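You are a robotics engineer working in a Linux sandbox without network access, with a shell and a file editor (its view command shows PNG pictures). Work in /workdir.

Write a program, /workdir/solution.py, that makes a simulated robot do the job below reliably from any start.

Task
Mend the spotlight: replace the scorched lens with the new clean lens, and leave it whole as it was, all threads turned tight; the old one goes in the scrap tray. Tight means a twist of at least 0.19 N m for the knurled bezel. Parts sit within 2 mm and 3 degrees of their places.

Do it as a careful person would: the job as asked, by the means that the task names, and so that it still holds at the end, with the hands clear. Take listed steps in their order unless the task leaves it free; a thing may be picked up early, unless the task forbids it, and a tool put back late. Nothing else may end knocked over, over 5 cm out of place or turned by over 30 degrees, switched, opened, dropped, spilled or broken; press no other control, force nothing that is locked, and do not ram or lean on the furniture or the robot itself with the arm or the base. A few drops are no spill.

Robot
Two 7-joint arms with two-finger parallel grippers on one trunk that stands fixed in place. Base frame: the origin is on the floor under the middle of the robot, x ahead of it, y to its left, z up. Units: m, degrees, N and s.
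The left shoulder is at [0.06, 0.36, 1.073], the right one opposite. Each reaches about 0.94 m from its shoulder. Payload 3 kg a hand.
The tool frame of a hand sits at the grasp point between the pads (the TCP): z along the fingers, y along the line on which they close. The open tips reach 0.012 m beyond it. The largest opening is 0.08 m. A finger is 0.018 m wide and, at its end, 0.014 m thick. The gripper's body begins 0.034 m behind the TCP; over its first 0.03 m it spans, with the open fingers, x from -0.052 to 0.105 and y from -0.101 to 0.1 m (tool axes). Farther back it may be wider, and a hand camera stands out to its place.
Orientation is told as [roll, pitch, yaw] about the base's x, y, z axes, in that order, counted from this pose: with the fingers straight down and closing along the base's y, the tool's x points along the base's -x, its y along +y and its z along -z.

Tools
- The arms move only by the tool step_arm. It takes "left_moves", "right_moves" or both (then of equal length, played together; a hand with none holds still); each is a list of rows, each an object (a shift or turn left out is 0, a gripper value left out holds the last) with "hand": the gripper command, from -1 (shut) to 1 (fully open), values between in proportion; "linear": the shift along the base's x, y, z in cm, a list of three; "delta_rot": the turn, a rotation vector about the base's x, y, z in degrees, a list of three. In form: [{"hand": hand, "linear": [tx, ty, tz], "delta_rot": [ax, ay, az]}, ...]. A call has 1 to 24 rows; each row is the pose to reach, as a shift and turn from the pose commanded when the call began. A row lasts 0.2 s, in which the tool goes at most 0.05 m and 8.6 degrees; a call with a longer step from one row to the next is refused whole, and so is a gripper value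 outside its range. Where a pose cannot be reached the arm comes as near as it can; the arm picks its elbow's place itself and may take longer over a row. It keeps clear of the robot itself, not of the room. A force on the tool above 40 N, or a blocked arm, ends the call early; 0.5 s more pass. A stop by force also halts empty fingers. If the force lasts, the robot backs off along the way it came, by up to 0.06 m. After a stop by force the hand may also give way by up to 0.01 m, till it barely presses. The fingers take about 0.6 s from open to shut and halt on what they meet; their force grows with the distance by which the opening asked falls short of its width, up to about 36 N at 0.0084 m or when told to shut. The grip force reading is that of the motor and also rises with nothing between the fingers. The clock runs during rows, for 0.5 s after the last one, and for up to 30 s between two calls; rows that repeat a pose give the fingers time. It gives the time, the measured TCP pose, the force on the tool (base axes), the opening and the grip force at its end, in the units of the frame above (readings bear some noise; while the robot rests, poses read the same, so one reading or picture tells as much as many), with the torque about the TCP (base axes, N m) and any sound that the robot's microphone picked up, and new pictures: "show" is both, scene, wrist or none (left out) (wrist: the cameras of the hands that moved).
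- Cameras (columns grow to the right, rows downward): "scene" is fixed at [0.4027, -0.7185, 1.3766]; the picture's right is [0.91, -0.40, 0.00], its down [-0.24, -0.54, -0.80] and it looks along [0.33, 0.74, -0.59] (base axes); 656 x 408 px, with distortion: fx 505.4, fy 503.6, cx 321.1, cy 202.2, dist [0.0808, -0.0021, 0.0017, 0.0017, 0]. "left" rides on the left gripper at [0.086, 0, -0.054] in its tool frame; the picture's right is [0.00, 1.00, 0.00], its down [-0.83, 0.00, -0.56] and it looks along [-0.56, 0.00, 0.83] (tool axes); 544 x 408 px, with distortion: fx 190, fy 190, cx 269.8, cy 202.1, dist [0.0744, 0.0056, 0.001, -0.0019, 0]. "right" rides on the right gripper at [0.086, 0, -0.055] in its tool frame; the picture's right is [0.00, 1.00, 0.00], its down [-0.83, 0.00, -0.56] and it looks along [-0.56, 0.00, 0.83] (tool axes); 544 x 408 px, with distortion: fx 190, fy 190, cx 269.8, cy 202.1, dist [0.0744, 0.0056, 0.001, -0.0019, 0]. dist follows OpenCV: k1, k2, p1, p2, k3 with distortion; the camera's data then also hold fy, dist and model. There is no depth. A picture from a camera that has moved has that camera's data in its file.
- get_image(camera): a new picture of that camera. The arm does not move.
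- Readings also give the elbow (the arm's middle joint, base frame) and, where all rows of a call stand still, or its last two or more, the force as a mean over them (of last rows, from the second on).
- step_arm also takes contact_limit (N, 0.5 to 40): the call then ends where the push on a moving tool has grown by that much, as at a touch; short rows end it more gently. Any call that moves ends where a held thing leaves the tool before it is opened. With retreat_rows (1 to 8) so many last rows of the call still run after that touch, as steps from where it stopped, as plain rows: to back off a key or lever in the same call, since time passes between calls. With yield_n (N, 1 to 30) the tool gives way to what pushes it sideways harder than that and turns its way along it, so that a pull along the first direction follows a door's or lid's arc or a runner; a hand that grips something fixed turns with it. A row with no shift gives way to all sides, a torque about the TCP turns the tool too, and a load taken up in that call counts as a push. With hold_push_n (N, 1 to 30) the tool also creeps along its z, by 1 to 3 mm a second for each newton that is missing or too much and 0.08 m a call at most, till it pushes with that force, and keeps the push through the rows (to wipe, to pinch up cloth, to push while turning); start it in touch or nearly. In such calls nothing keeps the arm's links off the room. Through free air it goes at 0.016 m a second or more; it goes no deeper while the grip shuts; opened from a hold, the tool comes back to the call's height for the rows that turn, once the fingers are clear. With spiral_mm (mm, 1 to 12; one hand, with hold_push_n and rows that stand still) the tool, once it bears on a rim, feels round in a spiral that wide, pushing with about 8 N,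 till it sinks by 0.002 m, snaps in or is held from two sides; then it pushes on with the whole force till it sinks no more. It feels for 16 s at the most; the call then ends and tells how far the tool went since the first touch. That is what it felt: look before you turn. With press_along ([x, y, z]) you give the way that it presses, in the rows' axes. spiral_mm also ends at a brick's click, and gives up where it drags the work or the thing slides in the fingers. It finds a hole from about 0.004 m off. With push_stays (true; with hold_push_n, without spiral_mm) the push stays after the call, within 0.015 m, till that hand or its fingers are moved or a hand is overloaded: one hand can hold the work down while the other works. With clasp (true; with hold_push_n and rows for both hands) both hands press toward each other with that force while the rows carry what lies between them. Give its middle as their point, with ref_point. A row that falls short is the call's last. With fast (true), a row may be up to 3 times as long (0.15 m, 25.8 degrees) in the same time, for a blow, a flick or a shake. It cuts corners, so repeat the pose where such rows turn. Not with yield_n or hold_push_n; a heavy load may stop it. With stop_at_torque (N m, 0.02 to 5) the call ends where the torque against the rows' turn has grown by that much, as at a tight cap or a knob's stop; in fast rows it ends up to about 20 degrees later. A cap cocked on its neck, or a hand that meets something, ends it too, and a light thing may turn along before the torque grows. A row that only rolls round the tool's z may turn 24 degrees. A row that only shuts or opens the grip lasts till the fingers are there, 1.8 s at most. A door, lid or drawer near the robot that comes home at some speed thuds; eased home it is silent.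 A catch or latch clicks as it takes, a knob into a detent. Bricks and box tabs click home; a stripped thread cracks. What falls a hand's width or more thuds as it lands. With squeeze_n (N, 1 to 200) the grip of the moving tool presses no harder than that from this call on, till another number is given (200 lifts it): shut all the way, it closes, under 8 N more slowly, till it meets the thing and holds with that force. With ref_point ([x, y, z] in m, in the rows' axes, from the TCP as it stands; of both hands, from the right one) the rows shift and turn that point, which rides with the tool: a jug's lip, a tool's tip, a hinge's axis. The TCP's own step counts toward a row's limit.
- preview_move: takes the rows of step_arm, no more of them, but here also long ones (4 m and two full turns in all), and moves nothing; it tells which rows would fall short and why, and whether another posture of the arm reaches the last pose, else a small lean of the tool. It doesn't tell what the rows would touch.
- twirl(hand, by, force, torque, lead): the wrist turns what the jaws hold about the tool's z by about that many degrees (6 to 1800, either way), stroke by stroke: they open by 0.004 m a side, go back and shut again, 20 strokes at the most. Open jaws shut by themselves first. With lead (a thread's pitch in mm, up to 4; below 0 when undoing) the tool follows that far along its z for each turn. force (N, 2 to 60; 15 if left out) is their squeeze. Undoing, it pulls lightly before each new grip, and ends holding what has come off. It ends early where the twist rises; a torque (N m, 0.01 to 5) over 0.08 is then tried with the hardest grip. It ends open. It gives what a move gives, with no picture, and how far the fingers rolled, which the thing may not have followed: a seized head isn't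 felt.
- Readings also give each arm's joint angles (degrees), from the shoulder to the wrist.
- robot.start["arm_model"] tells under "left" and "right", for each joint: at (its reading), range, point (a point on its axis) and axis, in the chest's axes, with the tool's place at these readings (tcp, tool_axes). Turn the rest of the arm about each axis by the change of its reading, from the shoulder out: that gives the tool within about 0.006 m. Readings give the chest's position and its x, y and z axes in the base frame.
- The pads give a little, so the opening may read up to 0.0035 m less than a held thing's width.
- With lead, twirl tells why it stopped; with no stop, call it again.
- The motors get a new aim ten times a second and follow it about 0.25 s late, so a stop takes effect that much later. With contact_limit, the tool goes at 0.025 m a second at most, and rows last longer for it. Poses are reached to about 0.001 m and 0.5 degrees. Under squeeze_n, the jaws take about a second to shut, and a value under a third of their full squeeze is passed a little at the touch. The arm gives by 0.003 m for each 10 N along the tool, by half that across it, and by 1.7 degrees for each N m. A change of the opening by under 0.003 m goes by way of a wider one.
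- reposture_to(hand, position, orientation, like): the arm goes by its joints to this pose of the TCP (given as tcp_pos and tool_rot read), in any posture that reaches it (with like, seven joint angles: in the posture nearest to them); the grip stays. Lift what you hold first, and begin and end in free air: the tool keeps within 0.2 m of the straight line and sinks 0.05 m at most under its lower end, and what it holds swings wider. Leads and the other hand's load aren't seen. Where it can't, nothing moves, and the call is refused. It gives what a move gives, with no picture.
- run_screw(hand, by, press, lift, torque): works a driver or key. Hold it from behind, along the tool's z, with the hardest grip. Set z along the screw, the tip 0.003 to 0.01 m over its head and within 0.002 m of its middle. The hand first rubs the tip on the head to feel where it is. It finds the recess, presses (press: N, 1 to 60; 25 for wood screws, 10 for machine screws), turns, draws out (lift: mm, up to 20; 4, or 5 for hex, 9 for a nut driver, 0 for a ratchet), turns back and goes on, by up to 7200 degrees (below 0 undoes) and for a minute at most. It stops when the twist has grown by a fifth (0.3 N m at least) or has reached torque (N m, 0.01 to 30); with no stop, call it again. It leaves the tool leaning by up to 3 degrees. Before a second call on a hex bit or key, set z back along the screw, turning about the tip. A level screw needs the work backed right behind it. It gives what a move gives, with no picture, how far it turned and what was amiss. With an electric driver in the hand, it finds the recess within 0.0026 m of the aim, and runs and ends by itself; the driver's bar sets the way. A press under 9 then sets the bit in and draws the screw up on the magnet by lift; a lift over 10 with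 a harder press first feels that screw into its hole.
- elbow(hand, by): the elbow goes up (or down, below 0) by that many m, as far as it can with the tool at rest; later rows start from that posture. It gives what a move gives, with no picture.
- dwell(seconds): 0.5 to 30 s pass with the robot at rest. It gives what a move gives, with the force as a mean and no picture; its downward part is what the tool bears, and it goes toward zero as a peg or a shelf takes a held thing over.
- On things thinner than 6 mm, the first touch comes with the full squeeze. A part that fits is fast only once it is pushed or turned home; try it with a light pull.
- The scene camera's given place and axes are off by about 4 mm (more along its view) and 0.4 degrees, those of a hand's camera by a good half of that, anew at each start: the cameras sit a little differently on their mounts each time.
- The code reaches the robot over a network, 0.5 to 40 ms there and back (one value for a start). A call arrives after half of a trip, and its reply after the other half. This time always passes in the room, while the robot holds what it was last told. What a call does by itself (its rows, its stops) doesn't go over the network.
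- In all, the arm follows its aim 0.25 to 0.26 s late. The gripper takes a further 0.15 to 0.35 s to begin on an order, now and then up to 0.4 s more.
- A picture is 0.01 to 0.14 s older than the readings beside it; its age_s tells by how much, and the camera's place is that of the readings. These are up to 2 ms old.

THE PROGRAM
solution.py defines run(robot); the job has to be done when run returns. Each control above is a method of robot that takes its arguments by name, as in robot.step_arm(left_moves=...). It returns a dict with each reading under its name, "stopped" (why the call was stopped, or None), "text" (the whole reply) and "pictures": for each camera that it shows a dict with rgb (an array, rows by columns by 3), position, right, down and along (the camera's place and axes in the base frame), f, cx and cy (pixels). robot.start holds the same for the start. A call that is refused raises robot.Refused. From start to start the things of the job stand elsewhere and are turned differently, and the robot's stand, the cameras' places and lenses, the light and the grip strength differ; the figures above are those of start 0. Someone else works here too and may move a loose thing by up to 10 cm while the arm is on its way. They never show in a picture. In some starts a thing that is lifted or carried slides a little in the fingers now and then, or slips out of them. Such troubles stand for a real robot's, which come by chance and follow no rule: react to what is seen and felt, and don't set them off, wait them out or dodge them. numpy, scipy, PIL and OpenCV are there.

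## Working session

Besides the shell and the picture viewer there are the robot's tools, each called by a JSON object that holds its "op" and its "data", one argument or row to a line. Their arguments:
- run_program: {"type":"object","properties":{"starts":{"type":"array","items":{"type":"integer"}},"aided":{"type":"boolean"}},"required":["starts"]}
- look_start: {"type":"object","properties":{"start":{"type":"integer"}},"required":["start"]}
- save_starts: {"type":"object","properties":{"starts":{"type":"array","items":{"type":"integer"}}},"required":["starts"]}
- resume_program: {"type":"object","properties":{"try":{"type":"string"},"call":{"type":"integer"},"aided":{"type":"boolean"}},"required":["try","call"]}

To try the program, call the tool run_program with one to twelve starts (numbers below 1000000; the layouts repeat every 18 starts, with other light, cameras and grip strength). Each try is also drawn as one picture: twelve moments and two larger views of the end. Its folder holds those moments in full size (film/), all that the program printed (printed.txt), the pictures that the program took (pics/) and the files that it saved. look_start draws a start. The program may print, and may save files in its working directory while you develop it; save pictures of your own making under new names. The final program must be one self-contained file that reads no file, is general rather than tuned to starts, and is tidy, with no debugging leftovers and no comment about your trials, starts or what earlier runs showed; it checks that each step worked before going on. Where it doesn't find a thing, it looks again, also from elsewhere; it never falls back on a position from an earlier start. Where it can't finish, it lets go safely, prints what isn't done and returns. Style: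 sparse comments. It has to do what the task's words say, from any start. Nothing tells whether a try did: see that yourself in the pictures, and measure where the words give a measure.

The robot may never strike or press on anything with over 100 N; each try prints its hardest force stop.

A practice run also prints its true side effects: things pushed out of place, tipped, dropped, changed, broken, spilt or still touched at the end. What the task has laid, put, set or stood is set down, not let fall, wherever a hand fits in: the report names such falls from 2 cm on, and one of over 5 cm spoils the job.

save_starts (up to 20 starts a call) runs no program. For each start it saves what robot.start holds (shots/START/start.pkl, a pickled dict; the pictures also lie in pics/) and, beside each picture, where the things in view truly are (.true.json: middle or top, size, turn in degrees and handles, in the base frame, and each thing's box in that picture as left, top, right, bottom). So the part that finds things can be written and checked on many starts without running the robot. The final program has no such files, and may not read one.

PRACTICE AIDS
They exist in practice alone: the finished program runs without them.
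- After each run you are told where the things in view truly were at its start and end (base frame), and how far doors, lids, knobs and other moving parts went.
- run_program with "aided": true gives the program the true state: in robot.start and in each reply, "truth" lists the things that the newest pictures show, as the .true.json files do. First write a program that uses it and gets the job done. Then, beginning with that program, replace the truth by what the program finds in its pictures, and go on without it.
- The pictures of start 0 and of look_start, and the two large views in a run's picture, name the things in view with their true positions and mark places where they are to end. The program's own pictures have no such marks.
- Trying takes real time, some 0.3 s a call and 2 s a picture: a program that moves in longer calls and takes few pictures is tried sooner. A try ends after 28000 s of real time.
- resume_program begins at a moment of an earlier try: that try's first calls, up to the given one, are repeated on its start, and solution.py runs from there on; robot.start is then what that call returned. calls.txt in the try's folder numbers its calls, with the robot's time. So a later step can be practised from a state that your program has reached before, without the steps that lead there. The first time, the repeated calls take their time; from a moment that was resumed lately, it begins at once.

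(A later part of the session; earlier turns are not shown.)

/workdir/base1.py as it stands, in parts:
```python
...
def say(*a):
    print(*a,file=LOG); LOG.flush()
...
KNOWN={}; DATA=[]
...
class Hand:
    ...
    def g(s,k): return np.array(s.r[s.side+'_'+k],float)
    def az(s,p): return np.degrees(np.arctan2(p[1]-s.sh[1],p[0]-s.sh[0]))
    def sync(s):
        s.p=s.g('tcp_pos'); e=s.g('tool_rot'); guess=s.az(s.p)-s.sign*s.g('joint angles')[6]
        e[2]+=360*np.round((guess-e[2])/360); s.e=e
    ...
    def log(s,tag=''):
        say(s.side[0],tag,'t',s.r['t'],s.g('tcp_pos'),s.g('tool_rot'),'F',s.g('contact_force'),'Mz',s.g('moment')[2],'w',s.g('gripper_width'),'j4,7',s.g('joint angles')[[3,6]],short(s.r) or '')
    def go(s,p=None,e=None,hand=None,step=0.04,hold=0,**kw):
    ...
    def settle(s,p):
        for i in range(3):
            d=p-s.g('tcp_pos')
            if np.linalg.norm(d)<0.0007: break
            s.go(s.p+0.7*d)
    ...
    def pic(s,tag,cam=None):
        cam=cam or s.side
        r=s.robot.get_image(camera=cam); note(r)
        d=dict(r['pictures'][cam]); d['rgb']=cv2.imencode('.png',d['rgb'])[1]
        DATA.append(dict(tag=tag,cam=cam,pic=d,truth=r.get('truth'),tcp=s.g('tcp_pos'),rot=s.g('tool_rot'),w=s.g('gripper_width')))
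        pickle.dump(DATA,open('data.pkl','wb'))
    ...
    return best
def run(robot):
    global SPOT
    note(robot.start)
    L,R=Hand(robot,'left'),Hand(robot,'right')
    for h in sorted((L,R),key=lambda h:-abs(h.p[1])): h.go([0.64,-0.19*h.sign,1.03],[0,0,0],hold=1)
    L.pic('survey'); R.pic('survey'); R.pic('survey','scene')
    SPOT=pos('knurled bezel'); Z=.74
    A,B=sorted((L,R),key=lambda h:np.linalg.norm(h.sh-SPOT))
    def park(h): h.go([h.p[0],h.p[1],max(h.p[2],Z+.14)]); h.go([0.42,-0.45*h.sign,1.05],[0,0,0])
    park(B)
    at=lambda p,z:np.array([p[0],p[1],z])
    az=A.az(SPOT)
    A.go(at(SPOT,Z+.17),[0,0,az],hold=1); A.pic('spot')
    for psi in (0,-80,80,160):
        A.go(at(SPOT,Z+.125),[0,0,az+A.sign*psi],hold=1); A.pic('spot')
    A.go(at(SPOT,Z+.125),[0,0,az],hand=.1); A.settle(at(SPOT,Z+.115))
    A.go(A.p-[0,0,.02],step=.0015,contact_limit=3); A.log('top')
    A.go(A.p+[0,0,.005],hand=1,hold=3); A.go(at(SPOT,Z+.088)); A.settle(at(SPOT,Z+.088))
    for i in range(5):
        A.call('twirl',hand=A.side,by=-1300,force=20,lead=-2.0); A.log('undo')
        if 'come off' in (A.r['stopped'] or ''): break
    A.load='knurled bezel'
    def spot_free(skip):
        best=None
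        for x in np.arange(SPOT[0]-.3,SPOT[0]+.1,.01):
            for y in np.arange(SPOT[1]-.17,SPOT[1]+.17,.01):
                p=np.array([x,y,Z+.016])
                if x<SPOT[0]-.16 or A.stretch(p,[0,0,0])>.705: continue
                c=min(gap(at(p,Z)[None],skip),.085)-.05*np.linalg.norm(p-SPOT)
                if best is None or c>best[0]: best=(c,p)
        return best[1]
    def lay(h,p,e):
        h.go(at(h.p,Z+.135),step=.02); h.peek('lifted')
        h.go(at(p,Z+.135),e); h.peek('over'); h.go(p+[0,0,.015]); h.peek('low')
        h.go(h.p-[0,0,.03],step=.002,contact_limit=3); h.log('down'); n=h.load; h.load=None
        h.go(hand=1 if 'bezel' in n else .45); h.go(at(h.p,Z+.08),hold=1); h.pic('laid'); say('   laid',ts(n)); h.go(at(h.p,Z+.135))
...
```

{"op": "run_program", "data": {
  "starts": [4,5,16,19,24,27],
  "aided": true
}}

```text
start 4: the program ran to its end; ended at 315 s after 123 calls; force stops 0; side effects: none; picture: runs/014_start4/film.png
truly, at the start (base frame, m): clean lens middle [0.878, 0.083, 0.749], turned -73.0 degrees; knurled bezel middle [0.765, -0.01, 0.825], turned -90.0 degrees; scorched lens middle [0.765, -0.01, 0.827], turned -90.0 degrees; scrap top [0.691, -0.176, 0.744], turned -96.0 degrees; red tape gun middle [0.734, 0.256, 0.769], turned 2.0 degrees; glow paint jar middle [0.67, 0.38, 0.767], turned -90.0 degrees; cobweb pack middle [0.77, 0.38, 0.758], turned -2.0 degrees; yellow plug middle [0.629, -0.302, 0.746], turned -90.0 degrees; red plug middle [0.585, -0.359, 0.746], turned -90.0 degrees; blue plug middle [0.673, -0.314, 0.746], turned -90.0 degrees; scrap tray middle [0.691, -0.176, 0.752], turned -96.0 degrees; marking tape roll middle [0.87, 0.38, 0.752], turned 0.0 degrees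; green plug middle [0.717, -0.352, 0.746], turned -90.0 degrees; wall kit carton right bottom flap middle [0.63, 0.52, 0.744], turned to -0.0 degrees (shut 90.0, open 0.0); wall kit carton right wall middle [0.715, 0.52, 0.744], turned to 2.0 degrees (shut 90.0, open 0.0); wall kit carton back bottom flap middle [0.626, 0.55, 0.751], turned to 0.0 degrees (shut 90.0, open 0.0)
truly, at the end (base frame, m): clean lens middle [0.765, -0.01, 0.827], turned -136.0 degrees; knurled bezel middle [0.765, -0.01, 0.825], turned 112.0 degrees; scorched lens middle [0.677, -0.181, 0.753], turned -100.0 degrees; scrap top [0.691, -0.177, 0.744], turned -95.0 degrees; scrap tray middle [0.691, -0.177, 0.752], turned -95.0 degrees; red tape gun middle [0.734, 0.256, 0.769], turned 2.0 degrees; spotlight leaflet middle [1.063, 0.008, 0.873], turned -100.0 degrees; blue plug middle [0.673, -0.314, 0.746], turned -90.0 degrees; yellow plug middle [0.629, -0.302, 0.746], turned -90.0 degrees; green plug middle [0.717, -0.352, 0.746], turned -90.0 degrees; wall kit carton back bottom flap middle [0.626, 0.55, 0.751], turned to 0.0 degrees (shut 90.0, open 0.0); wall kit carton right bottom flap middle [0.63, 0.52, 0.744], turned to -0.0 degrees (shut 90.0, open 0.0); glow paint jar middle [0.67, 0.38, 0.767], turned -90.0 degrees; cobweb pack middle [0.77, 0.38, 0.758], turned -2.0 degrees; red plug middle [0.585, -0.359, 0.746], turned -90.0 degrees; marking tape roll middle [0.87, 0.38, 0.752], turned 0.0 degrees
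truly, parts that move: wall kit carton right bottom flap turns from 90 (shut) to 0 (open) degrees: -0 at the start, -0 to -0 on the way, -0 at the end; wall kit carton right wall turns from 90 (shut) to 0 (open) degrees: 2 at the start, 2 to 2 on the way, 2 at the end; wall kit carton back bottom flap turns from 90 (shut) to 0 (open) degrees: 0 at the start, 0 to 0 on the way, 0 at the end; wall kit carton back wall turns from 90 (shut) to 0 (open) degrees: 178 at the start, 178 to 178 on the way, 178 at the end; wall kit carton front bottom flap turns from 90 (shut) to 0 (open) degrees: 0 at the start, 0 to 0 on the way, 0 at the end; wall kit carton right top flap turns from 90 (shut) to 0 (open) degrees: -0 at the start, -0 to -0 on the way, -0 at the end

start 5: the program ran to its end; ended at 315 s after 126 calls; force stops 0; side effects: none; picture: runs/014_start5/film.png
truly, at the start (base frame, m): clean lens middle [0.819, -0.035, 0.749], turned 7.0 degrees; knurled bezel middle [0.765, 0.09, 0.825], turned -90.0 degrees; scorched lens middle [0.765, 0.09, 0.827], turned -90.0 degrees; scrap top [0.633, 0.095, 0.744], turned 27.0 degrees; red plug middle [0.585, -0.259, 0.746], turned -90.0 degrees; yellow plug middle [0.629, -0.202, 0.746], turned -90.0 degrees; blue plug middle [0.673, -0.214, 0.746], turned -90.0 degrees; scrap tray middle [0.633, 0.095, 0.752], turned 27.0 degrees; green plug middle [0.717, -0.252, 0.746], turned -90.0 degrees; red tape gun middle [0.734, 0.356, 0.769], turned 2.0 degrees; glow paint jar middle [0.67, 0.48, 0.767], turned -90.0 degrees
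truly, at the end (base frame, m): clean lens middle [0.765, 0.089, 0.827], turned 33.0 degrees; knurled bezel middle [0.765, 0.09, 0.825], turned 137.0 degrees; scorched lens middle [0.619, 0.1, 0.753], turned -94.0 degrees; scrap top [0.631, 0.093, 0.744], turned 27.0 degrees; scrap tray middle [0.631, 0.093, 0.752], turned 27.0 degrees; spotlight leaflet middle [1.027, 0.116, 0.873], turned -86.0 degrees; red tape gun middle [0.734, 0.356, 0.769], turned 2.0 degrees; blue plug middle [0.673, -0.214, 0.746], turned -90.0 degrees; yellow plug middle [0.629, -0.202, 0.746], turned -90.0 degrees; green plug middle [0.717, -0.252, 0.746], turned -90.0 degrees; red plug middle [0.585, -0.259, 0.746], turned -90.0 degrees; marking tape roll middle [0.87, 0.48, 0.752], turned 0.0 degrees
truly, parts that move: wall kit carton right wall turns from 90 (shut) to 0 (open) degrees: 2 at the start, 2 to 2 on the way, 2 at the end; wall kit carton right bottom flap turns from 90 (shut) to 0 (open) degrees: -0 at the start, -0 to -0 on the way, -0 at the end

start 16: the program ran to its end; ended at 290 s after 101 calls; force stops 0; side effects: none; picture: runs/014_start16/film.png
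truly, at the start (base frame, m): clean lens middle [0.66, 0.147, 0.749], turned -68.0 degrees; knurled bezel middle [0.765, 0.04, 0.825], turned -90.0 degrees; scorched lens middle [0.765, 0.04, 0.827], turned -90.0 degrees; scrap top [0.773, -0.096, 0.744], turned -67.0 degrees; yellow plug middle [0.629, -0.252, 0.746], turned -90.0 degrees; blue plug middle [0.673, -0.264, 0.746], turned -90.0 degrees; green plug middle [0.717, -0.302, 0.746], turned -90.0 degrees; red plug middle [0.585, -0.309, 0.746], turned -90.0 degrees; glow paint jar middle [0.67, 0.43, 0.767], turned -90.0 degrees; scrap tray middle [0.773, -0.096, 0.752], turned -67.0 degrees; red tape gun middle [0.734, 0.306, 0.769], turned 2.0 degrees; cobweb pack middle [0.77, 0.43, 0.758], turned -2.0 degrees; wall kit carton right bottom flap middle [0.63, 0.57, 0.744], turned to -0.0 degrees (shut 90.0, open 0.0); wall kit carton back bottom flap middle [0.626, 0.6, 0.751], turned to 0.0 degrees (shut 90.0, open 0.0)
truly, at the end (base frame, m): clean lens middle [0.764, 0.04, 0.827], turned -163.0 degrees; knurled bezel middle [0.765, 0.04, 0.825], turned -79.0 degrees; scorched lens middle [0.76, -0.087, 0.753], turned -128.0 degrees; scrap top [0.773, -0.096, 0.744], turned -67.0 degrees; scrap tray middle [0.773, -0.096, 0.752], turned -67.0 degrees; spotlight leaflet middle [1.009, -0.019, 0.873], turned -86.0 degrees; red tape gun middle [0.734, 0.306, 0.769], turned 2.0 degrees; blue plug middle [0.673, -0.264, 0.746], turned -90.0 degrees; yellow plug middle [0.629, -0.252, 0.746], turned -90.0 degrees; green plug middle [0.717, -0.302, 0.746], turned -90.0 degrees; red plug middle [0.585, -0.309, 0.746], turned -90.0 degrees; cobweb pack middle [0.77, 0.43, 0.758], turned -2.0 degrees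; glow paint jar middle [0.67, 0.43, 0.767], turned -90.0 degrees; marking tape roll middle [0.87, 0.43, 0.752], turned 0.0 degrees
truly, parts that move: wall kit carton right bottom flap turns from 90 (shut) to 0 (open) degrees: -0 at the start, -0 to -0 on the way, -0 at the end; wall kit carton back bottom flap turns from 90 (shut) to 0 (open) degrees: 0 at the start, 0 to 0 on the way, 0 at the end; wall kit carton right wall turns from 90 (shut) to 0 (open) degrees: 2 at the start, 2 to 2 on the way, 2 at the end; wall kit carton right top flap turns from 90 (shut) to 0 (open) degrees: -0 at the start, -0 to -0 on the way, -0 at the end

start 19: the program crashed; ended at 220 s after 116 calls; force stops 12, the hardest at 51 N; side effects: sb sensor is still touched; picture: runs/014_start19/film.png
truly, at the start (base frame, m): clean lens middle [0.701, -0.041, 0.749], turned 137.0 degrees; knurled bezel middle [0.815, -0.11, 0.825], turned -90.0 degrees; scorched lens middle [0.815, -0.11, 0.827], turned -90.0 degrees; scrap top [0.72, -0.211, 0.744], turned -119.0 degrees; red tape gun middle [0.784, 0.156, 0.769], turned 2.0 degrees; glow paint jar middle [0.72, 0.28, 0.767], turned -90.0 degrees; yellow plug middle [0.679, -0.402, 0.746], turned -90.0 degrees; red plug middle [0.635, -0.459, 0.746], turned -90.0 degrees; blue plug middle [0.723, -0.414, 0.746], turned -90.0 degrees; scrap tray middle [0.72, -0.211, 0.752], turned -119.0 degrees; cobweb pack middle [0.82, 0.28, 0.758], turned -2.0 degrees; green plug middle [0.767, -0.452, 0.746], turned -90.0 degrees; wall kit carton right bottom flap middle [0.68, 0.42, 0.744], turned to -0.0 degrees (shut 90.0, open 0.0); wall kit carton back bottom flap middle [0.676, 0.45, 0.751], turned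 to 0.0 degrees (shut 90.0, open 0.0); marking tape roll middle [0.92, 0.28, 0.752], turned 0.0 degrees; wall kit carton right wall middle [0.765, 0.42, 0.744], turned to 2.0 degrees (shut 90.0, open 0.0)
truly, at the end (base frame, m): clean lens middle [0.814, -0.11, 0.827], turned 139.0 degrees; knurled bezel middle [0.84, -0.301, 0.753], turned 79.0 degrees; scorched lens middle [0.706, -0.215, 0.753], turned -96.0 degrees; scrap top [0.72, -0.212, 0.744], turned -120.0 degrees; scrap tray middle [0.72, -0.212, 0.752], turned -120.0 degrees; blue plug middle [0.723, -0.414, 0.746], turned -90.0 degrees; green plug middle [0.767, -0.452, 0.746], turned -90.0 degrees; yellow plug middle [0.679, -0.402, 0.746], turned -90.0 degrees; spotlight leaflet middle [1.137, -0.158, 0.873], turned -78.0 degrees; wall kit carton back bottom flap middle [0.676, 0.45, 0.751], turned to 0.0 degrees (shut 90.0, open 0.0); wall kit carton right bottom flap middle [0.68, 0.42, 0.744], turned to -0.0 degrees (shut 90.0, open 0.0); wiring chart middle [1.104, -0.615, 0.873], turned -90.0 degrees; wall kit carton front bottom flap middle [0.676, 0.6, 0.742], turned to 0.0 degrees (shut 90.0, open 0.0); wall kit carton left bottom flap middle [0.68, 0.63, 0.748], turned to 0.0 degrees (shut 90.0, open 0.0); glow paint jar middle [0.72, 0.28, 0.767], turned -90.0 degrees; red tape gun middle [0.784, 0.156, 0.769], turned 2.0 degrees
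truly, parts that move: wall kit carton right bottom flap turns from 90 (shut) to 0 (open) degrees: -0 at the start, -0 to -0 on the way, -0 at the end; wall kit carton back bottom flap turns from 90 (shut) to 0 (open) degrees: 0 at the start, 0 to 0 on the way, 0 at the end; wall kit carton right wall turns from 90 (shut) to 0 (open) degrees: 2 at the start, 2 to 2 on the way, 2 at the end; wall kit carton back wall turns from 90 (shut) to 0 (open) degrees: 178 at the start, 178 to 178 on the way, 178 at the end; wall kit carton front bottom flap turns from 90 (shut) to 0 (open) degrees: 0 at the start, 0 to 0 on the way, 0 at the end; wall kit carton left bottom flap turns from 90 (shut) to 0 (open) degrees: 0 at the start, 0 to 0 on the way, 0 at the end
Traceback (most recent call last):
  File "solution.py", line 174, in run
    seat('knurled bezel',Z+.095)
    ~~~~^^^^^^^^^^^^^^^^^^^^^^^^
  File "solution.py", line 148, in seat
    fetch(n); A.go(at(A.p,Z+.135),step=.02); A.peek('lifted'); A.go(at(SPOT,Z+.135),[0,0,az],hold=1); A.peek('over seat')
    ~~~~~^^^
  File "solution.py", line 140, in fetch
    h,e=pick(n,[A,B])
        ~~~~^^^^^^^^^
  File "solution.py", line 131, in pick
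    raise RuntimeError
RuntimeError

start 24: the program ran to its end; ended at 282 s after 104 calls; force stops 0; side effects: none; picture: runs/014_start24/film.png
truly, at the start (base frame, m): clean lens middle [0.735, -0.131, 0.749], turned -161.0 degrees; knurled bezel middle [0.765, -0.01, 0.825], turned -90.0 degrees; scorched lens middle [0.765, -0.01, 0.827], turned -90.0 degrees; scrap top [0.669, 0.058, 0.744], turned 158.0 degrees; yellow plug middle [0.629, -0.302, 0.746], turned -90.0 degrees; red plug middle [0.585, -0.359, 0.746], turned -90.0 degrees; blue plug middle [0.673, -0.314, 0.746], turned -90.0 degrees; green plug middle [0.717, -0.352, 0.746], turned -90.0 degrees; glow paint jar middle [0.67, 0.38, 0.767], turned -90.0 degrees; red tape gun middle [0.734, 0.256, 0.769], turned 2.0 degrees; scrap tray middle [0.669, 0.058, 0.752], turned 158.0 degrees; cobweb pack middle [0.77, 0.38, 0.758], turned -2.0 degrees
truly, at the end (base frame, m): clean lens middle [0.766, -0.01, 0.827], turned -174.0 degrees; knurled bezel middle [0.765, -0.01, 0.825], turned 103.0 degrees; scorched lens middle [0.657, 0.049, 0.753], turned -102.0 degrees; scrap top [0.669, 0.058, 0.744], turned 158.0 degrees; scrap tray middle [0.669, 0.058, 0.752], turned 158.0 degrees; spotlight leaflet middle [1.043, -0.012, 0.873], turned -99.0 degrees; red tape gun middle [0.734, 0.256, 0.769], turned 2.0 degrees; blue plug middle [0.673, -0.314, 0.746], turned -90.0 degrees; yellow plug middle [0.629, -0.302, 0.746], turned -90.0 degrees; green plug middle [0.717, -0.352, 0.746], turned -90.0 degrees; wall kit carton back bottom flap middle [0.626, 0.55, 0.751], turned to 0.0 degrees (shut 90.0, open 0.0); wall kit carton right bottom flap middle [0.63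, 0.52, 0.744], turned to -0.0 degrees (shut 90.0, open 0.0); glow paint jar middle [0.67, 0.38, 0.767], turned -90.0 degrees; cobweb pack middle [0.77, 0.38, 0.758], turned -2.0 degrees; red plug middle [0.585, -0.359, 0.746], turned -90.0 degrees; marking tape roll middle [0.87, 0.38, 0.752], turned 0.0 degrees
truly, parts that move: wall kit carton right bottom flap turns from 90 (shut) to 0 (open) degrees: -0 at the start, -0 to -0 on the way, -0 at the end; wall kit carton right wall turns from 90 (shut) to 0 (open) degrees: 2 at the start, 2 to 2 on the way, 2 at the end; wall kit carton back bottom flap turns from 90 (shut) to 0 (open) degrees: 0 at the start, 0 to 0 on the way, 0 at the end; wall kit carton back wall turns from 90 (shut) to 0 (open) degrees: 178 at the start, 178 to 178 on the way, 178 at the end

start 27: the program ran to its end; ended at 308 s after 101 calls; force stops 2, the hardest at 40 N; side effects: none; picture: runs/014_start27/film.png
truly, at the start (base frame, m): clean lens middle [0.583, -0.069, 0.749], turned 173.0 degrees; knurled bezel middle [0.765, -0.11, 0.825], turned -90.0 degrees; scorched lens middle [0.765, -0.11, 0.827], turned -90.0 degrees; scrap top [0.625, -0.186, 0.744], turned -76.0 degrees; yellow plug middle [0.629, -0.402, 0.746], turned -90.0 degrees; red plug middle [0.585, -0.459, 0.746], turned -90.0 degrees; blue plug middle [0.673, -0.414, 0.746], turned -90.0 degrees; glow paint jar middle [0.67, 0.28, 0.767], turned -90.0 degrees; red tape gun middle [0.734, 0.156, 0.769], turned 2.0 degrees; scrap tray middle [0.625, -0.186, 0.752], turned -76.0 degrees; green plug middle [0.717, -0.452, 0.746], turned -90.0 degrees; cobweb pack middle [0.77, 0.28, 0.758], turned -2.0 degrees
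truly, at the end (base frame, m): clean lens middle [0.765, -0.109, 0.827], turned 134.0 degrees; knurled bezel middle [0.765, -0.11, 0.825], turned -49.0 degrees; scorched lens middle [0.703, -0.143, 0.749], turned 52.0 degrees; scrap top [0.625, -0.178, 0.744], turned -76.0 degrees; scrap tray middle [0.625, -0.178, 0.752], turned -76.0 degrees; spotlight leaflet middle [1.025, -0.164, 0.873], turned -98.0 degrees; red tape gun middle [0.734, 0.156, 0.769], turned 2.0 degrees; blue plug middle [0.673, -0.414, 0.746], turned -90.0 degrees; yellow plug middle [0.629, -0.402, 0.746], turned -90.0 degrees; wall kit carton back bottom flap middle [0.626, 0.45, 0.751], turned to 0.0 degrees (shut 90.0, open 0.0); green plug middle [0.717, -0.452, 0.746], turned -90.0 degrees; wall kit carton right bottom flap middle [0.63, 0.42, 0.744], turned to -0.0 degrees (shut 90.0, open 0.0); wall kit carton front bottom flap middle [0.626, 0.6, 0.742], turned to 0.0 degrees (shut 90.0, open 0.0); cobweb pack middle [0.77, 0.28, 0.758], turned -2.0 degrees; wall kit carton left bottom flap middle [0.63, 0.63, 0.748], turned to 0.0 degrees (shut 90.0, open 0.0); red plug middle [0.585, -0.459, 0.746], turned -90.0 degrees
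truly, parts that move: wall kit carton right bottom flap turns from 90 (shut) to 0 (open) degrees: -0 at the start, -0 to -0 on the way, -0 at the end; wall kit carton right wall turns from 90 (shut) to 0 (open) degrees: 2 at the start, 2 to 2 on the way, 2 at the end; wall kit carton back bottom flap turns from 90 (shut) to 0 (open) degrees: 0 at the start, 0 to 0 on the way, 0 at the end; wall kit carton back wall turns from 90 (shut) to 0 (open) degrees: 178 at the start, 178 to 178 on the way, 178 at the end; wall kit carton front bottom flap turns from 90 (shut) to 0 (open) degrees: 0 at the start, 0 to 0 on the way, 0 at the end; wall kit carton left bottom flap turns from 90 (shut) to 0 (open) degrees: 0 at the start, 0 to 0 on the way, 0 at the end
```

```bash
cd /workdir; for d in runs/014*; do echo "== $d"; grep -E "MOVED|LOST|LOSS|SHORT|MISSED|plan|END|undo|screw" $d/log.txt | sed -E 's/F \[[^]]*\]//' | cut -c1-200; grep "in hand" $d/log.txt | awk '{printf "%s; ", $0}' | sed -E 's/ +/ /g; s/in hand (knurled|scorched|clean) //g; s/ w 0\.0[0-9]*//g' | cut -c1-900; echo; done
```

```text
== runs/014_start16
l undo t 105.5 [0.765  0.0394 0.8328] [-0.3 -0.1 86.2]  Mz -0.02 w 0.0734 j4,7 [ 61.5 105.9] ['fingers rolled: -831.0', 'strokes: 7']
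l undo t 136.8 [0.7651 0.0405 0.8401] [ 0.2 -0.2 86.2]  Mz -0.01 w 0.0586 j4,7 [ 60.9 105.8] ['fingers rolled: -360.0', 'strokes: 3', 'stopped: it has come off its thread and is still held']
plan tray 84 [  0.    -20.    -62.601]
plan clean lens 22 left [ 0.      0.     70.4551]
plan knurled bezel 0 left [  0.       0.     -29.4275]
l screw t 288.6 [0.7645 0.0395 0.8282] [   0.    -0.2 -144.2]  Mz 0.02 w 0.0736 j4,7 [  60.7 -111.5] ['fingers rolled: 1053.0', 'strokes: 8', 'stopped: the twist at the wrist rose to the torque asked 
END ['knurl [0.765, 0.04, 0.825] tilt 0', 'scorc [0.76, -0.087, 0.753] tilt 0', 'clean [0.764, 0.04, 0.827] tilt 0', 'scrap [0.773, -0.096, 0.752] tilt 0'] [0.812, 0.837]
 lifted bezel [ 0.4 -0.5 3.7] tilt 0; over bezel [0.4 0. 3.6] tilt 0; low bezel [-0. 0.4 4. ] tilt 1; tray lens [-0.4 0.3 9.9] tilt 20; lifted lens [-0.3 0.4 10.7] tilt 20; over lens [-0.3 0.4 10.7] tilt 20; low lens [-0.3 0.3 10.3] tilt 20; lifted lens [-0.3 0.4 10. ] tilt 0; over seat lens [-0.1 0.6 9.4] tilt 0; at seat lens [0.2 0. 9.6] tilt 0; lifted bezel [-0. 0. 2.8] tilt 0; over seat bezel [-0.1 -0.2 3.3] tilt 0; at seat bezel [-0.1 -0. 3.5] tilt 0; 

== runs/014_start19
r undo t 108.5 [ 0.8149 -0.1099  0.8332] [   0.3    0.3 -141.2]  Mz -0.01 w 0.0729 j4,7 [  47.3 -191.9] ['fingers rolled: -921.0', 'strokes: 7']
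r undo t 126.6 [ 0.8142 -0.1102  0.8411] [   0.6    0.5 -140.9]  Mz -0.02 w 0.0569 j4,7 [  49.1 -191.8] ['fingers rolled: -180.0', 'strokes: 2', 'stopped: it has come off its thread and is still held'
plan tray 0 [ 0.      0.     12.7217]
plan clean lens 0 right [ 0.      0.     16.4577]
plan knurled bezel 0 right [0.     0.     5.5793]
r SHORT of [ 0.8389 -0.2828  0.7669] t 187.8 [ 0.8414 -0.2767  0.7797] [-2.3 -0.9  5.2]  Mz -0.15 w 0.0784 j4,7 [53.   1.6] ['stops so far: 3, the hardest at 40 N']
MISSED
plan knurled bezel 0 right [0.     0.     5.5793]
MOVED knurled bezel [ 0.838 -0.284  0.757] [ 0.84  -0.301  0.753]
plan knurled bezel 0 right [0.     0.     4.3257]
r SHORT of [ 0.8437 -0.3022  0.813 ] t 207.9 [ 0.8428 -0.2863  0.8115] [-1.1 -1.2  2.6]  Mz -0.2 w 0.0763 j4,7 [55.9  2.6] ['stops so far: 8, the hardest at 51 N']
MISSED
plan knurled bezel 0 right [0.     0.     4.3257]
r SHORT of [ 0.8428 -0.2863  0.875 ] t 209.0 [ 0.8439 -0.3021  0.8737] [-2.  -1.2  2.3]  Mz 0.0 w 0.0793 j4,7 [57.4  2.1] ['stops so far: 8, the hardest at 51 N']
r SHORT of [ 0.8445 -0.3012  0.8108] t 219.8 [ 0.8437 -0.2859  0.8104] [-3.3 -1.7  2. ]  Mz -0.14 w 0.0768 j4,7 [55.9  4.6] ['stops so far: 12, the hardest at 51 N']
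MISSED
 lifted bezel [0.4 0.2 3.3] tilt 1; over bezel [-0.1 -0.4 3.7] tilt 0; low bezel [ 1.3 -2. 5.3] tilt 1; tray lens [ 0.4 -0.1 10.5] tilt 0; lifted lens [ 0.5 -0.1 10.9] tilt 0; over lens [ 0.6 -0.2 11.1] tilt 0; low lens [ 0.7 -0.2 10.7] tilt 0; lifted lens [-0.2 0. 10.4] tilt 0; over seat lens [ 0.8 0. 10.3] tilt 0; at seat lens [ 0.2 -0.6 10.2] tilt 0; 

== runs/014_start24
r undo t 103.3 [ 0.7649 -0.0101  0.8331] [   0.     0.4 -132.8]  Mz -0.04 w 0.0734 j4,7 [  53.5 -189.9] ['fingers rolled: -921.0', 'strokes: 7']
r undo t 120.1 [ 0.7651 -0.0108  0.8389] [  -0.1    0.5 -132.6]  Mz 0.03 w 0.0585 j4,7 [  53.9 -190.3] ['fingers rolled: -180.0', 'strokes: 2', 'stopped: it has come off its thread and is still held']
plan tray 1 [ 0.      0.     14.4646]
plan clean lens 1 right [ 0.    0.   38.74]
plan knurled bezel 0 right [ 0.      0.     25.5815]
r screw t 257.5 [ 0.7651 -0.0096  0.8287] [  0.3   0.4 -84.1]  Mz -0.01 w 0.0736 j4,7 [ 54.  106.1] ['fingers rolled: 1010.0', 'strokes: 7']
r screw t 281.0 [ 0.7653 -0.0108  0.8288] [-0.4 -0.6 94.3]  Mz 0.0 w 0.0746 j4,7 [ 54.7 -62.5] ['fingers rolled: 41.0', 'strokes: 2', 'stopped: the twist at the wrist rose to the torque asked for']
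END ['knurl [0.765, -0.01, 0.825] tilt 0', 'scorc [0.657, 0.049, 0.753] tilt 0', 'clean [0.766, -0.01, 0.827] tilt 0', 'scrap [0.669, 0.058, 0.752] tilt 0'] [0.812, 0.837]
 lifted bezel [-0.1 -0.1 3.3] tilt 0; over bezel [ 0.3 -0.2 3.8] tilt 0; low bezel [0.3 0.4 3.6] tilt 0; tray lens [-0.5 0.3 10.8] tilt 0; lifted lens [-0.7 -0.2 10.4] tilt 0; over lens [-0.7 -0.2 10.4] tilt 0; low lens [-0.7 -0.5 9.9] tilt 0; lifted lens [-0.5 0.2 10.1] tilt 0; over seat lens [-1. 0. 9.9] tilt 0; at seat lens [-0. -0.4 10.3] tilt 0; lifted bezel [0.3 0.3 4.6] tilt 0; over seat bezel [ 0.1 -0.2 4.2] tilt 0; at seat bezel [-0.3 -0.4 4.2] tilt 0; 

== runs/014_start27
r undo t 103.2 [ 0.7648 -0.1103  0.833 ] [   0.5    0.4 -130.1]  Mz -0.03 w 0.0733 j4,7 [  72.7 -193.6] ['fingers rolled: -931.0', 'strokes: 7']
r undo t 146.7 [ 0.7443 -0.1423  0.8357] [   0.7   -0.3 -130.4]  Mz 0.01 w 0.0003 j4,7 [  82.9 -193. ] ['fingers rolled: -420.0', 'strokes: 5', 'stopped: the grip shut on nothing']
r undo t 148.7 [ 0.7435 -0.1419  0.8352] [   0.7   -0.4 -130.5]  Mz 0.0 w 0.0003 j4,7 [  82.9 -192.8] ['fingers rolled: 0.0', 'strokes: 0', 'stopped: the jaws are shut, and hold nothing']
r undo t 150.8 [ 0.7435 -0.1419  0.8352] [   0.7   -0.4 -130.5]  Mz 0.03 w 0.0003 j4,7 [  82.9 -192.8] ['fingers rolled: 0.0', 'strokes: 0', 'stopped: the jaws are shut, and hold nothing']
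r undo t 152.8 [ 0.7435 -0.1419  0.8352] [   0.7   -0.4 -130.5]  Mz 0.0 w 0.0003 j4,7 [  82.9 -192.8] ['fingers rolled: 0.0', 'strokes: 0', 'stopped: the jaws are shut, and hold nothing']
r LOST knurled bezel t 153.9 [ 0.7447 -0.1417  0.8739] [   0.7   -0.4 -130.5]  Mz 0.01 w 0.0003 j4,7 [  82.9 -193.7] 
AFTER LOSS {'name': 'knurled bezel', 'centre': [0.765, -0.11, 0.831], 'size': [0.059, 0.059, 0.025], 'yaw': -60.0, 'tilt': 0, 'foot_top_z': [0.818, 0.843]}
plan tray 0 [ 0.     0.    17.117]
r SHORT of [ 0.6107 -0.1904  0.778 ] t 172.6 [ 0.6138 -0.1899  0.7811] [ 0.1 -0.2 17.1]  Mz -0.01 w 0.0563 j4,7 [119.6   1.3] ['stops so far: 1, the hardest at 40 N']
plan clean lens 1 right [ 0.      0.     59.0918]
plan knurled bezel 60 right [ 0.      0.     17.0112]
r SHORT of [ 0.6319 -0.1849  0.7656] t 203.6 [ 0.6329 -0.1842  0.7757] [ 0.  -0.2 17.1]  Mz 0.01 w 0.0799 j4,7 [114.9   1.8] ['stops so far: 1, the hardest at 40 N']
r SHORT of [ 0.6331 -0.1849  0.7655] t 205.4 [ 0.6356 -0.1842  0.7756] [ 0.  -1.1 17.1]  Mz 0.0 w 0.0799 j4,7 [114.9   1.7] ['stops so far: 2, the hardest at 40 N']
r SHORT of [ 0.6356 -0.1842  0.875 ] t 208.6 [ 0.6324 -0.1854  0.8623] [-0.2 -0.4 17. ]  Mz 0.01 w 0.0563 j4,7 [117.2   1.6] ['stops so far: 2, the hardest at 40 N']
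r screw t 282.3 [ 0.7649 -0.109   0.8441] [  0.6   0.2 -91.2]  Mz 0.02 w 0.0716 j4,7 [ 74.2 104. ] ['stops so far: 2, the hardest at 40 N', 'fingers rolled: 1010.0', 'strokes: 7']
r screw t 306.8 [ 0.765  -0.1098  0.8442] [-0.5  0.  86.7]  Mz 0.0 w 0.0716 j4,7 [ 73.9 -59.4] ['stops so far: 2, the hardest at 40 N', 'fingers rolled: 41.0', 'strokes: 2', 'stopped: the twist at the
END ['knurl [0.765, -0.11, 0.825] tilt 0', 'scorc [0.703, -0.143, 0.749] tilt 0', 'clean [0.765, -0.109, 0.827] tilt 0', 'scrap [0.625, -0.178, 0.752] tilt 0'] [0.812, 0.837]
 tray lens [-99.4 16. 126.6] tilt 0; lifted lens [-99.4 16. 126.4] tilt 0; over lens [-99.4 16. 126.4] tilt 0; low lens [-97.7 17.9 32.5] tilt 0; lifted lens [-0.3 0.3 9.7] tilt 0; over seat lens [-0.5 0.3 10.2] tilt 0; at seat lens [-0.4 0.1 10.5] tilt 0; lifted bezel [ 0.4 0.6 19.3] tilt 1; over seat bezel [ 0.4 0.6 18.8] tilt 1; at seat bezel [ 0.3 -0.2 18.5] tilt 1; 

== runs/014_start4
r SHORT of [ 0.64 -0.19  1.03] t 1.7 [ 0.64   -0.1861  1.0289] [0. 0. 0.]  Mz 0.0 w 0.0801 j4,7 [109.2  18.1] 
r SHORT of [ 0.765 -0.01   0.865] t 9.9 [ 0.7653 -0.0118  0.8687] [ 0.  -0.2 26.5]  Mz 0.01 w 0.0801 j4,7 [54.8  3.7] 
r SHORT of [ 0.765 -0.01   0.865] t 17.6 [ 0.7648 -0.013   0.8618] [ -0.2   0.3 106.5]  Mz -0.01 w 0.0801 j4,7 [ 54.9 -72.5] 
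r undo t 108.1 [ 0.7646 -0.0105  0.8344] [   0.5   -0.6 -132.5]  Mz 0.01 w 0.0737 j4,7 [  51.9 -190.4] ['fingers rolled: -921.0', 'strokes: 7']
r undo t 125.7 [ 0.7662 -0.01    0.8411] [   0.6   -0.8 -132.5]  Mz 0.03 w 0.0584 j4,7 [  50.7 -190.9] ['fingers rolled: -180.0', 'strokes: 2', 'stopped: it has come off its thread and is still held']
r LOST knurled bezel t 133.6 [ 0.644  -0.0093  0.876 ] [-0.1  0.  31.1]  Mz -0.02 w 0.0 j4,7 [95.9  0.7] ['heard: thud', 'stopped in row 3 (right hand): the held thing left the tool; the commanded pos
AFTER LOSS {'name': 'knurled bezel', 'centre': [0.619, 0.015, 0.753], 'size': [0.059, 0.059, 0.025], 'yaw': 114.0, 'tilt': 0, 'foot_top_z': [0.74, 0.765]}
plan tray 0 [ 0.      0.     16.2567]
plan clean lens 125 left [  0.     -28.      -8.7077]
l SHORT of [0.42 0.45 1.05] t 157.6 [0.4152 0.4498 1.0488] [0. 0. 0.]  Mz -0.02 w 0.0801 j4,7 [152.5  -9.2] 
plan clean lens 1 right [ 0.      0.     75.9628]
plan knurled bezel 0 right [ 0.      0.     33.8553]
r SHORT of [0.619 0.015 0.875] t 205.5 [0.6169 0.0178 0.8788] [ 0.   0.  34.1]  Mz 0.0 w 0.0799 j4,7 [98.2  1.8] 
r SHORT of [0.619 0.015 0.792] t 206.9 [0.6224 0.0128 0.7878] [ 0.1  0.1 34.1]  Mz 0.0 w 0.0799 j4,7 [96.2  1.6] 
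r SHORT of [ 0.765 -0.01   0.875] t 215.1 [ 0.7657 -0.0156  0.8769] [ 0.1 -0.2 26.4]  Mz -0.01 w 0.0577 j4,7 [55.8  0.2] 
r SHORT of [ 0.7654 -0.0127  0.8584] t 216.6 [ 0.7647 -0.0078  0.8584] [ 0.1 -0.3 26.4]  Mz -0.01 w 0.0577 j4,7 [54.2  0.7] 
r screw t 290.1 [ 0.7647 -0.0091  0.8296] [  0.2   0.  -84.7]  Mz -0.03 w 0.0729 j4,7 [ 53.6 106.8] ['fingers rolled: 1010.0', 'strokes: 7']
r screw t 314.0 [ 0.765  -0.0102  0.8291] [-0.3 -0.1 97.3]  Mz -0.01 w 0.072 j4,7 [ 53.9 -65.3] ['fingers rolled: 42.0', 'strokes: 2', 'stopped: the twist at the wrist rose to the torque asked for']
END ['knurl [0.765, -0.01, 0.825] tilt 0', 'scorc [0.677, -0.181, 0.753] tilt 0', 'clean [0.765, -0.01, 0.827] tilt 0', 'scrap [0.691, -0.177, 0.752] tilt 0'] [0.812, 0.837]
 lifted bezel [-0.5 0.2 5. ] tilt 1; tray lens [-0.2 0.8 10.4] tilt 0; lifted lens [-0.8 -0. 10.4] tilt 0; over lens [-0.8 -0.1 10.4] tilt 0; low lens [-0.7 0.1 10.8] tilt 0; lifted lens [ 5.6 0.5 11.2] tilt 1; over lens [ 6.1 -0.2 11.3] tilt 0; low lens [ 5.7 -0.6 11. ] tilt 1; lifted lens [-0.4 -0.2 10.2] tilt 1; over seat lens [-0.3 0.2 10.2] tilt 1; at seat lens [ 0.3 -0.2 10.4] tilt 1; lifted bezel [-0. 0.2 4.1] tilt 0; over seat bezel [ 0.8 -0.1 3.9] tilt 0; at seat bezel [-0.3 0. 4.2] tilt 0; 

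== runs/014_start5
l undo t 104.4 [0.765  0.0899 0.8323] [-0.1  0.  89.5]  Mz -0.02 w 0.0729 j4,7 [ 70.5 104.1] ['fingers rolled: -831.0', 'strokes: 7']
l undo t 135.9 [0.7653 0.0905 0.8391] [-0.2  0.2 89.6]  Mz 0.0 w 0.0568 j4,7 [ 70.8 104. ] ['fingers rolled: -360.0', 'strokes: 3', 'stopped: it has come off its thread and is still held']
plan tray 0 [  0.       0.     -24.8195]
plan clean lens 48 left [  0.     -28.     -27.4934]
plan clean lens 2 left [ 0.      0.     39.9448]
plan knurled bezel 40 left [  0.       0.     -61.6894]
MOVED late knurled bezel [0.785 0.21  0.757] [0.728 0.185 0.753]
plan knurled bezel 40 left [ 0.      0.     75.3198]
l screw t 314.1 [0.7645 0.0895 0.8291] [  -0.1    0.3 -137.6]  Mz -0.01 w 0.0747 j4,7 [  70.2 -107.1] ['fingers rolled: 1061.0', 'strokes: 8', 'stopped: the twist at the wrist rose to the torque asked
END ['knurl [0.765, 0.09, 0.825] tilt 0', 'scorc [0.619, 0.1, 0.753] tilt 0', 'clean [0.765, 0.089, 0.827] tilt 0', 'scrap [0.631, 0.093, 0.752] tilt 0'] [0.812, 0.837]
 lifted bezel [0.4 0.2 3.4] tilt 0; over bezel [0.2 0.2 2.7] tilt 0; low bezel [ 0.5 -0.4 3.7] tilt 0; tray lens [-0.8 -0.3 10.9] tilt 0; lifted lens [-0.5 -0.6 10.7] tilt 0; over lens [-0.5 -0.6 10.7] tilt 0; low lens [-0.8 -0.4 11. ] tilt 0; lifted lens [5.1 0.1 8.8] tilt 0; over lens [5.3 0. 9.5] tilt 0; low lens [4.7 0.3 9.5] tilt 0; lifted lens [-0.1 0.3 10.3] tilt 0; over seat lens [-0.1 0.1 10.6] tilt 0; at seat lens [ 0.2 0.2 10.7] tilt 0; lifted bezel [ 0.8 -0.4 2.9] tilt 0; over seat bezel [ 0.1 -0.4 3.3] tilt 0; at seat bezel [0.3 0.1 3.1] tilt 0; 
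```

```bash
cd /workdir; sed -E 's/F \[[^]]*\]//' runs/014_start19/log.txt | cut -c1-170 | sed -n '4,9p;24,30p'; python3 - <<'E'
import pickle,cv2,numpy as np
def tiles(run,idx):
    D=pickle.load(open(f'runs/{run}/data.pkl','rb')); out=[]
    for i in idx:
        d=D[i]; im=cv2.imdecode(d['pic']['rgb'],1)[...,::-1].copy(); im=cv2.resize(im,(408,306),interpolation=cv2.INTER_AREA)
        cv2.putText(im,f"{run[4:]} {i} {d['tag']}",(5,20),0,.6,(0,0,255),2); out.append(im)
    return np.hstack(out)
D=pickle.load(open('runs/014_start19/data.pkl','rb')); print([(i,d['tag']) for i,d in enumerate(D)][8:])
cv2.imwrite('tmp/a.png',np.vstack([tiles('014_start19',[0,1,11,25]),tiles('014_start27',[0,1,8,9]),tiles('014_start4',[0,1,9,10])]))
E
```

```text
    lifted in hand knurled bezel [0.4 0.2 3.3] tilt 1 w 0.0568
    over in hand knurled bezel [-0.1 -0.4  3.7] tilt 0 w 0.0568
    low in hand knurled bezel [ 1.3 -2.   5.3] tilt 1 w 0.0568
r down t 137.2 [ 0.8344 -0.2793  0.7797] [-0.9  0.   6.1]  Mz -0.12 w 0.0568 j4,7 [56.  -1.3] ['stops so far: 1, the hardest at 40 N', "stopped in row 3 (right hand): the
   laid knurl [0.838, -0.284, 0.753] tilt 0
r grip old t 147.8 [ 0.8152 -0.11    0.8378] [ 0.1  0.  18.4]  Mz 0.0 w 0.041 j4,7 [47.2 -0.3] ['stops so far: 1, the hardest at 40 N']
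   seated clean [0.814, -0.11, 0.827] tilt 0
plan knurled bezel 0 right [0.     0.     5.5793]
   above knurl [0.838, -0.284, 0.753] tilt 0
r SHORT of [ 0.8389 -0.2828  0.7669] t 187.8 [ 0.8414 -0.2767  0.7797] [-2.3 -0.9  5.2]  Mz -0.15 w 0.0784 j4,7 [53.   1.6] ['stops so far: 3, the hardest at 40 N']
r grip t 192.2 [ 0.8427 -0.2762  0.7782] [-3.1 -1.2  4.9]  Mz -0.04 w 0.0003 j4,7 [52.8  2.4] ['stops so far: 4, the hardest at 40 N']
MISSED
plan knurled bezel 0 right [0.     0.     5.5793]
[(8, 'lifted'), (9, 'over'), (10, 'low'), (11, 'laid'), (12, 'old'), (13, 'tray'), (14, 'lifted'), (15, 'over'), (16, 'low'), (17, 'laid'), (18, 'above'), (19, 'near'), (20, 'lifted'), (21, 'over seat'), (22, 'at seat'), (23, 'seated'), (24, 'above'), (25, 'near'), (26, 'above'), (27, 'above'), (28, 'near'), (29, 'above'), (30, 'near')]
```

View /workdir/tmp/a.png

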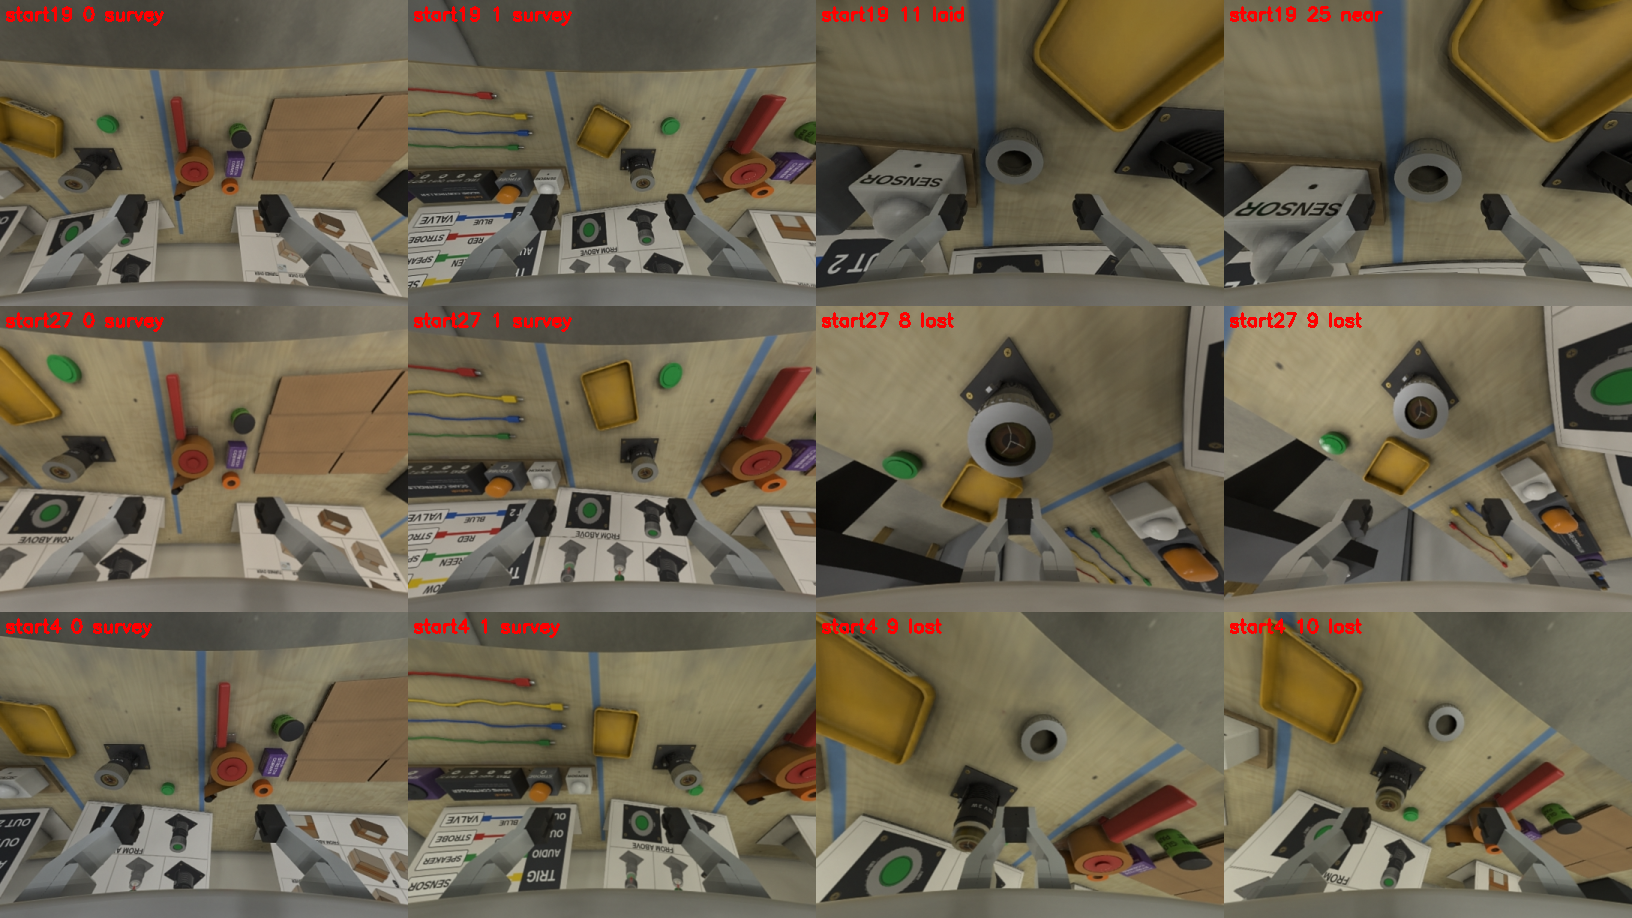

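```bash
cd /workdir
grep -n twirl runs/014_start27/calls.txt | head -1; python3 - <<'E'
s=open('base1.py').read()
s=s[:s.index('def run(robot):')]+'''
def run(robot):
    A=Hand(robot,'right'); SPOT=np.array([.765,-.11,0]); az=A.az(SPOT)
    def roll(by,rate,hold=0,**kw):
        n=int(np.ceil(abs(by)/rate)); rows=[{'delta_rot':[0,0,by*i/n]} for i in list(range(1,n+1))+[n]*hold]
        A.r=robot.step_arm(right_moves=rows,**kw); A.e=A.e+[0,0,by]
        if A.r['stopped']: A.sync()
    def st(tag):
        A.pic('x'); t=KNOWN['knurled bezel']; A.log(tag); say('       ',t['yaw'],t['foot_top_z'],t['tilt'],A.g('moment'))
    roll(-60,20); A.go(SPOT+[0,0,.828],[0,0,az-60]); A.log('start')
    for k in range(5):
        A.settle(SPOT+[0,0,.828+k*.0012])
        A.go(hand=-1,squeeze_n=30 if k==0 else 15); st('grip')
        for j in range(3):
            roll(75,[8,24,24,15,15][k]); A.log('   turn')
        st('turned')
        if k<4:
            A.go(hand=1); roll(-225,24); A.log('back')
    A.go(A.p+[0,0,.03],step=.003,contact_limit=10); st('up')
    A.go(A.p-[0,0,.04],step=.002,contact_limit=4); st('down')
    for k in range(6):
        A.settle(np.r_[SPOT[:2],A.p[2]])
        if k: A.go(hand=-1,squeeze_n=15 if k<4 else 30)
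        roll(-225,[8,15,24,24,8,8][k],stop_at_torque=.4); st('screwed')
        if A.r['stopped']: break
        A.go(hand=1); roll(225,24); A.go(A.p-[0,0,.0012])
    A.go(hold=6); st('hold')
'''
open('solution.py','w').write(s)
E
```

```text
26:26 103.2 s twirl
```

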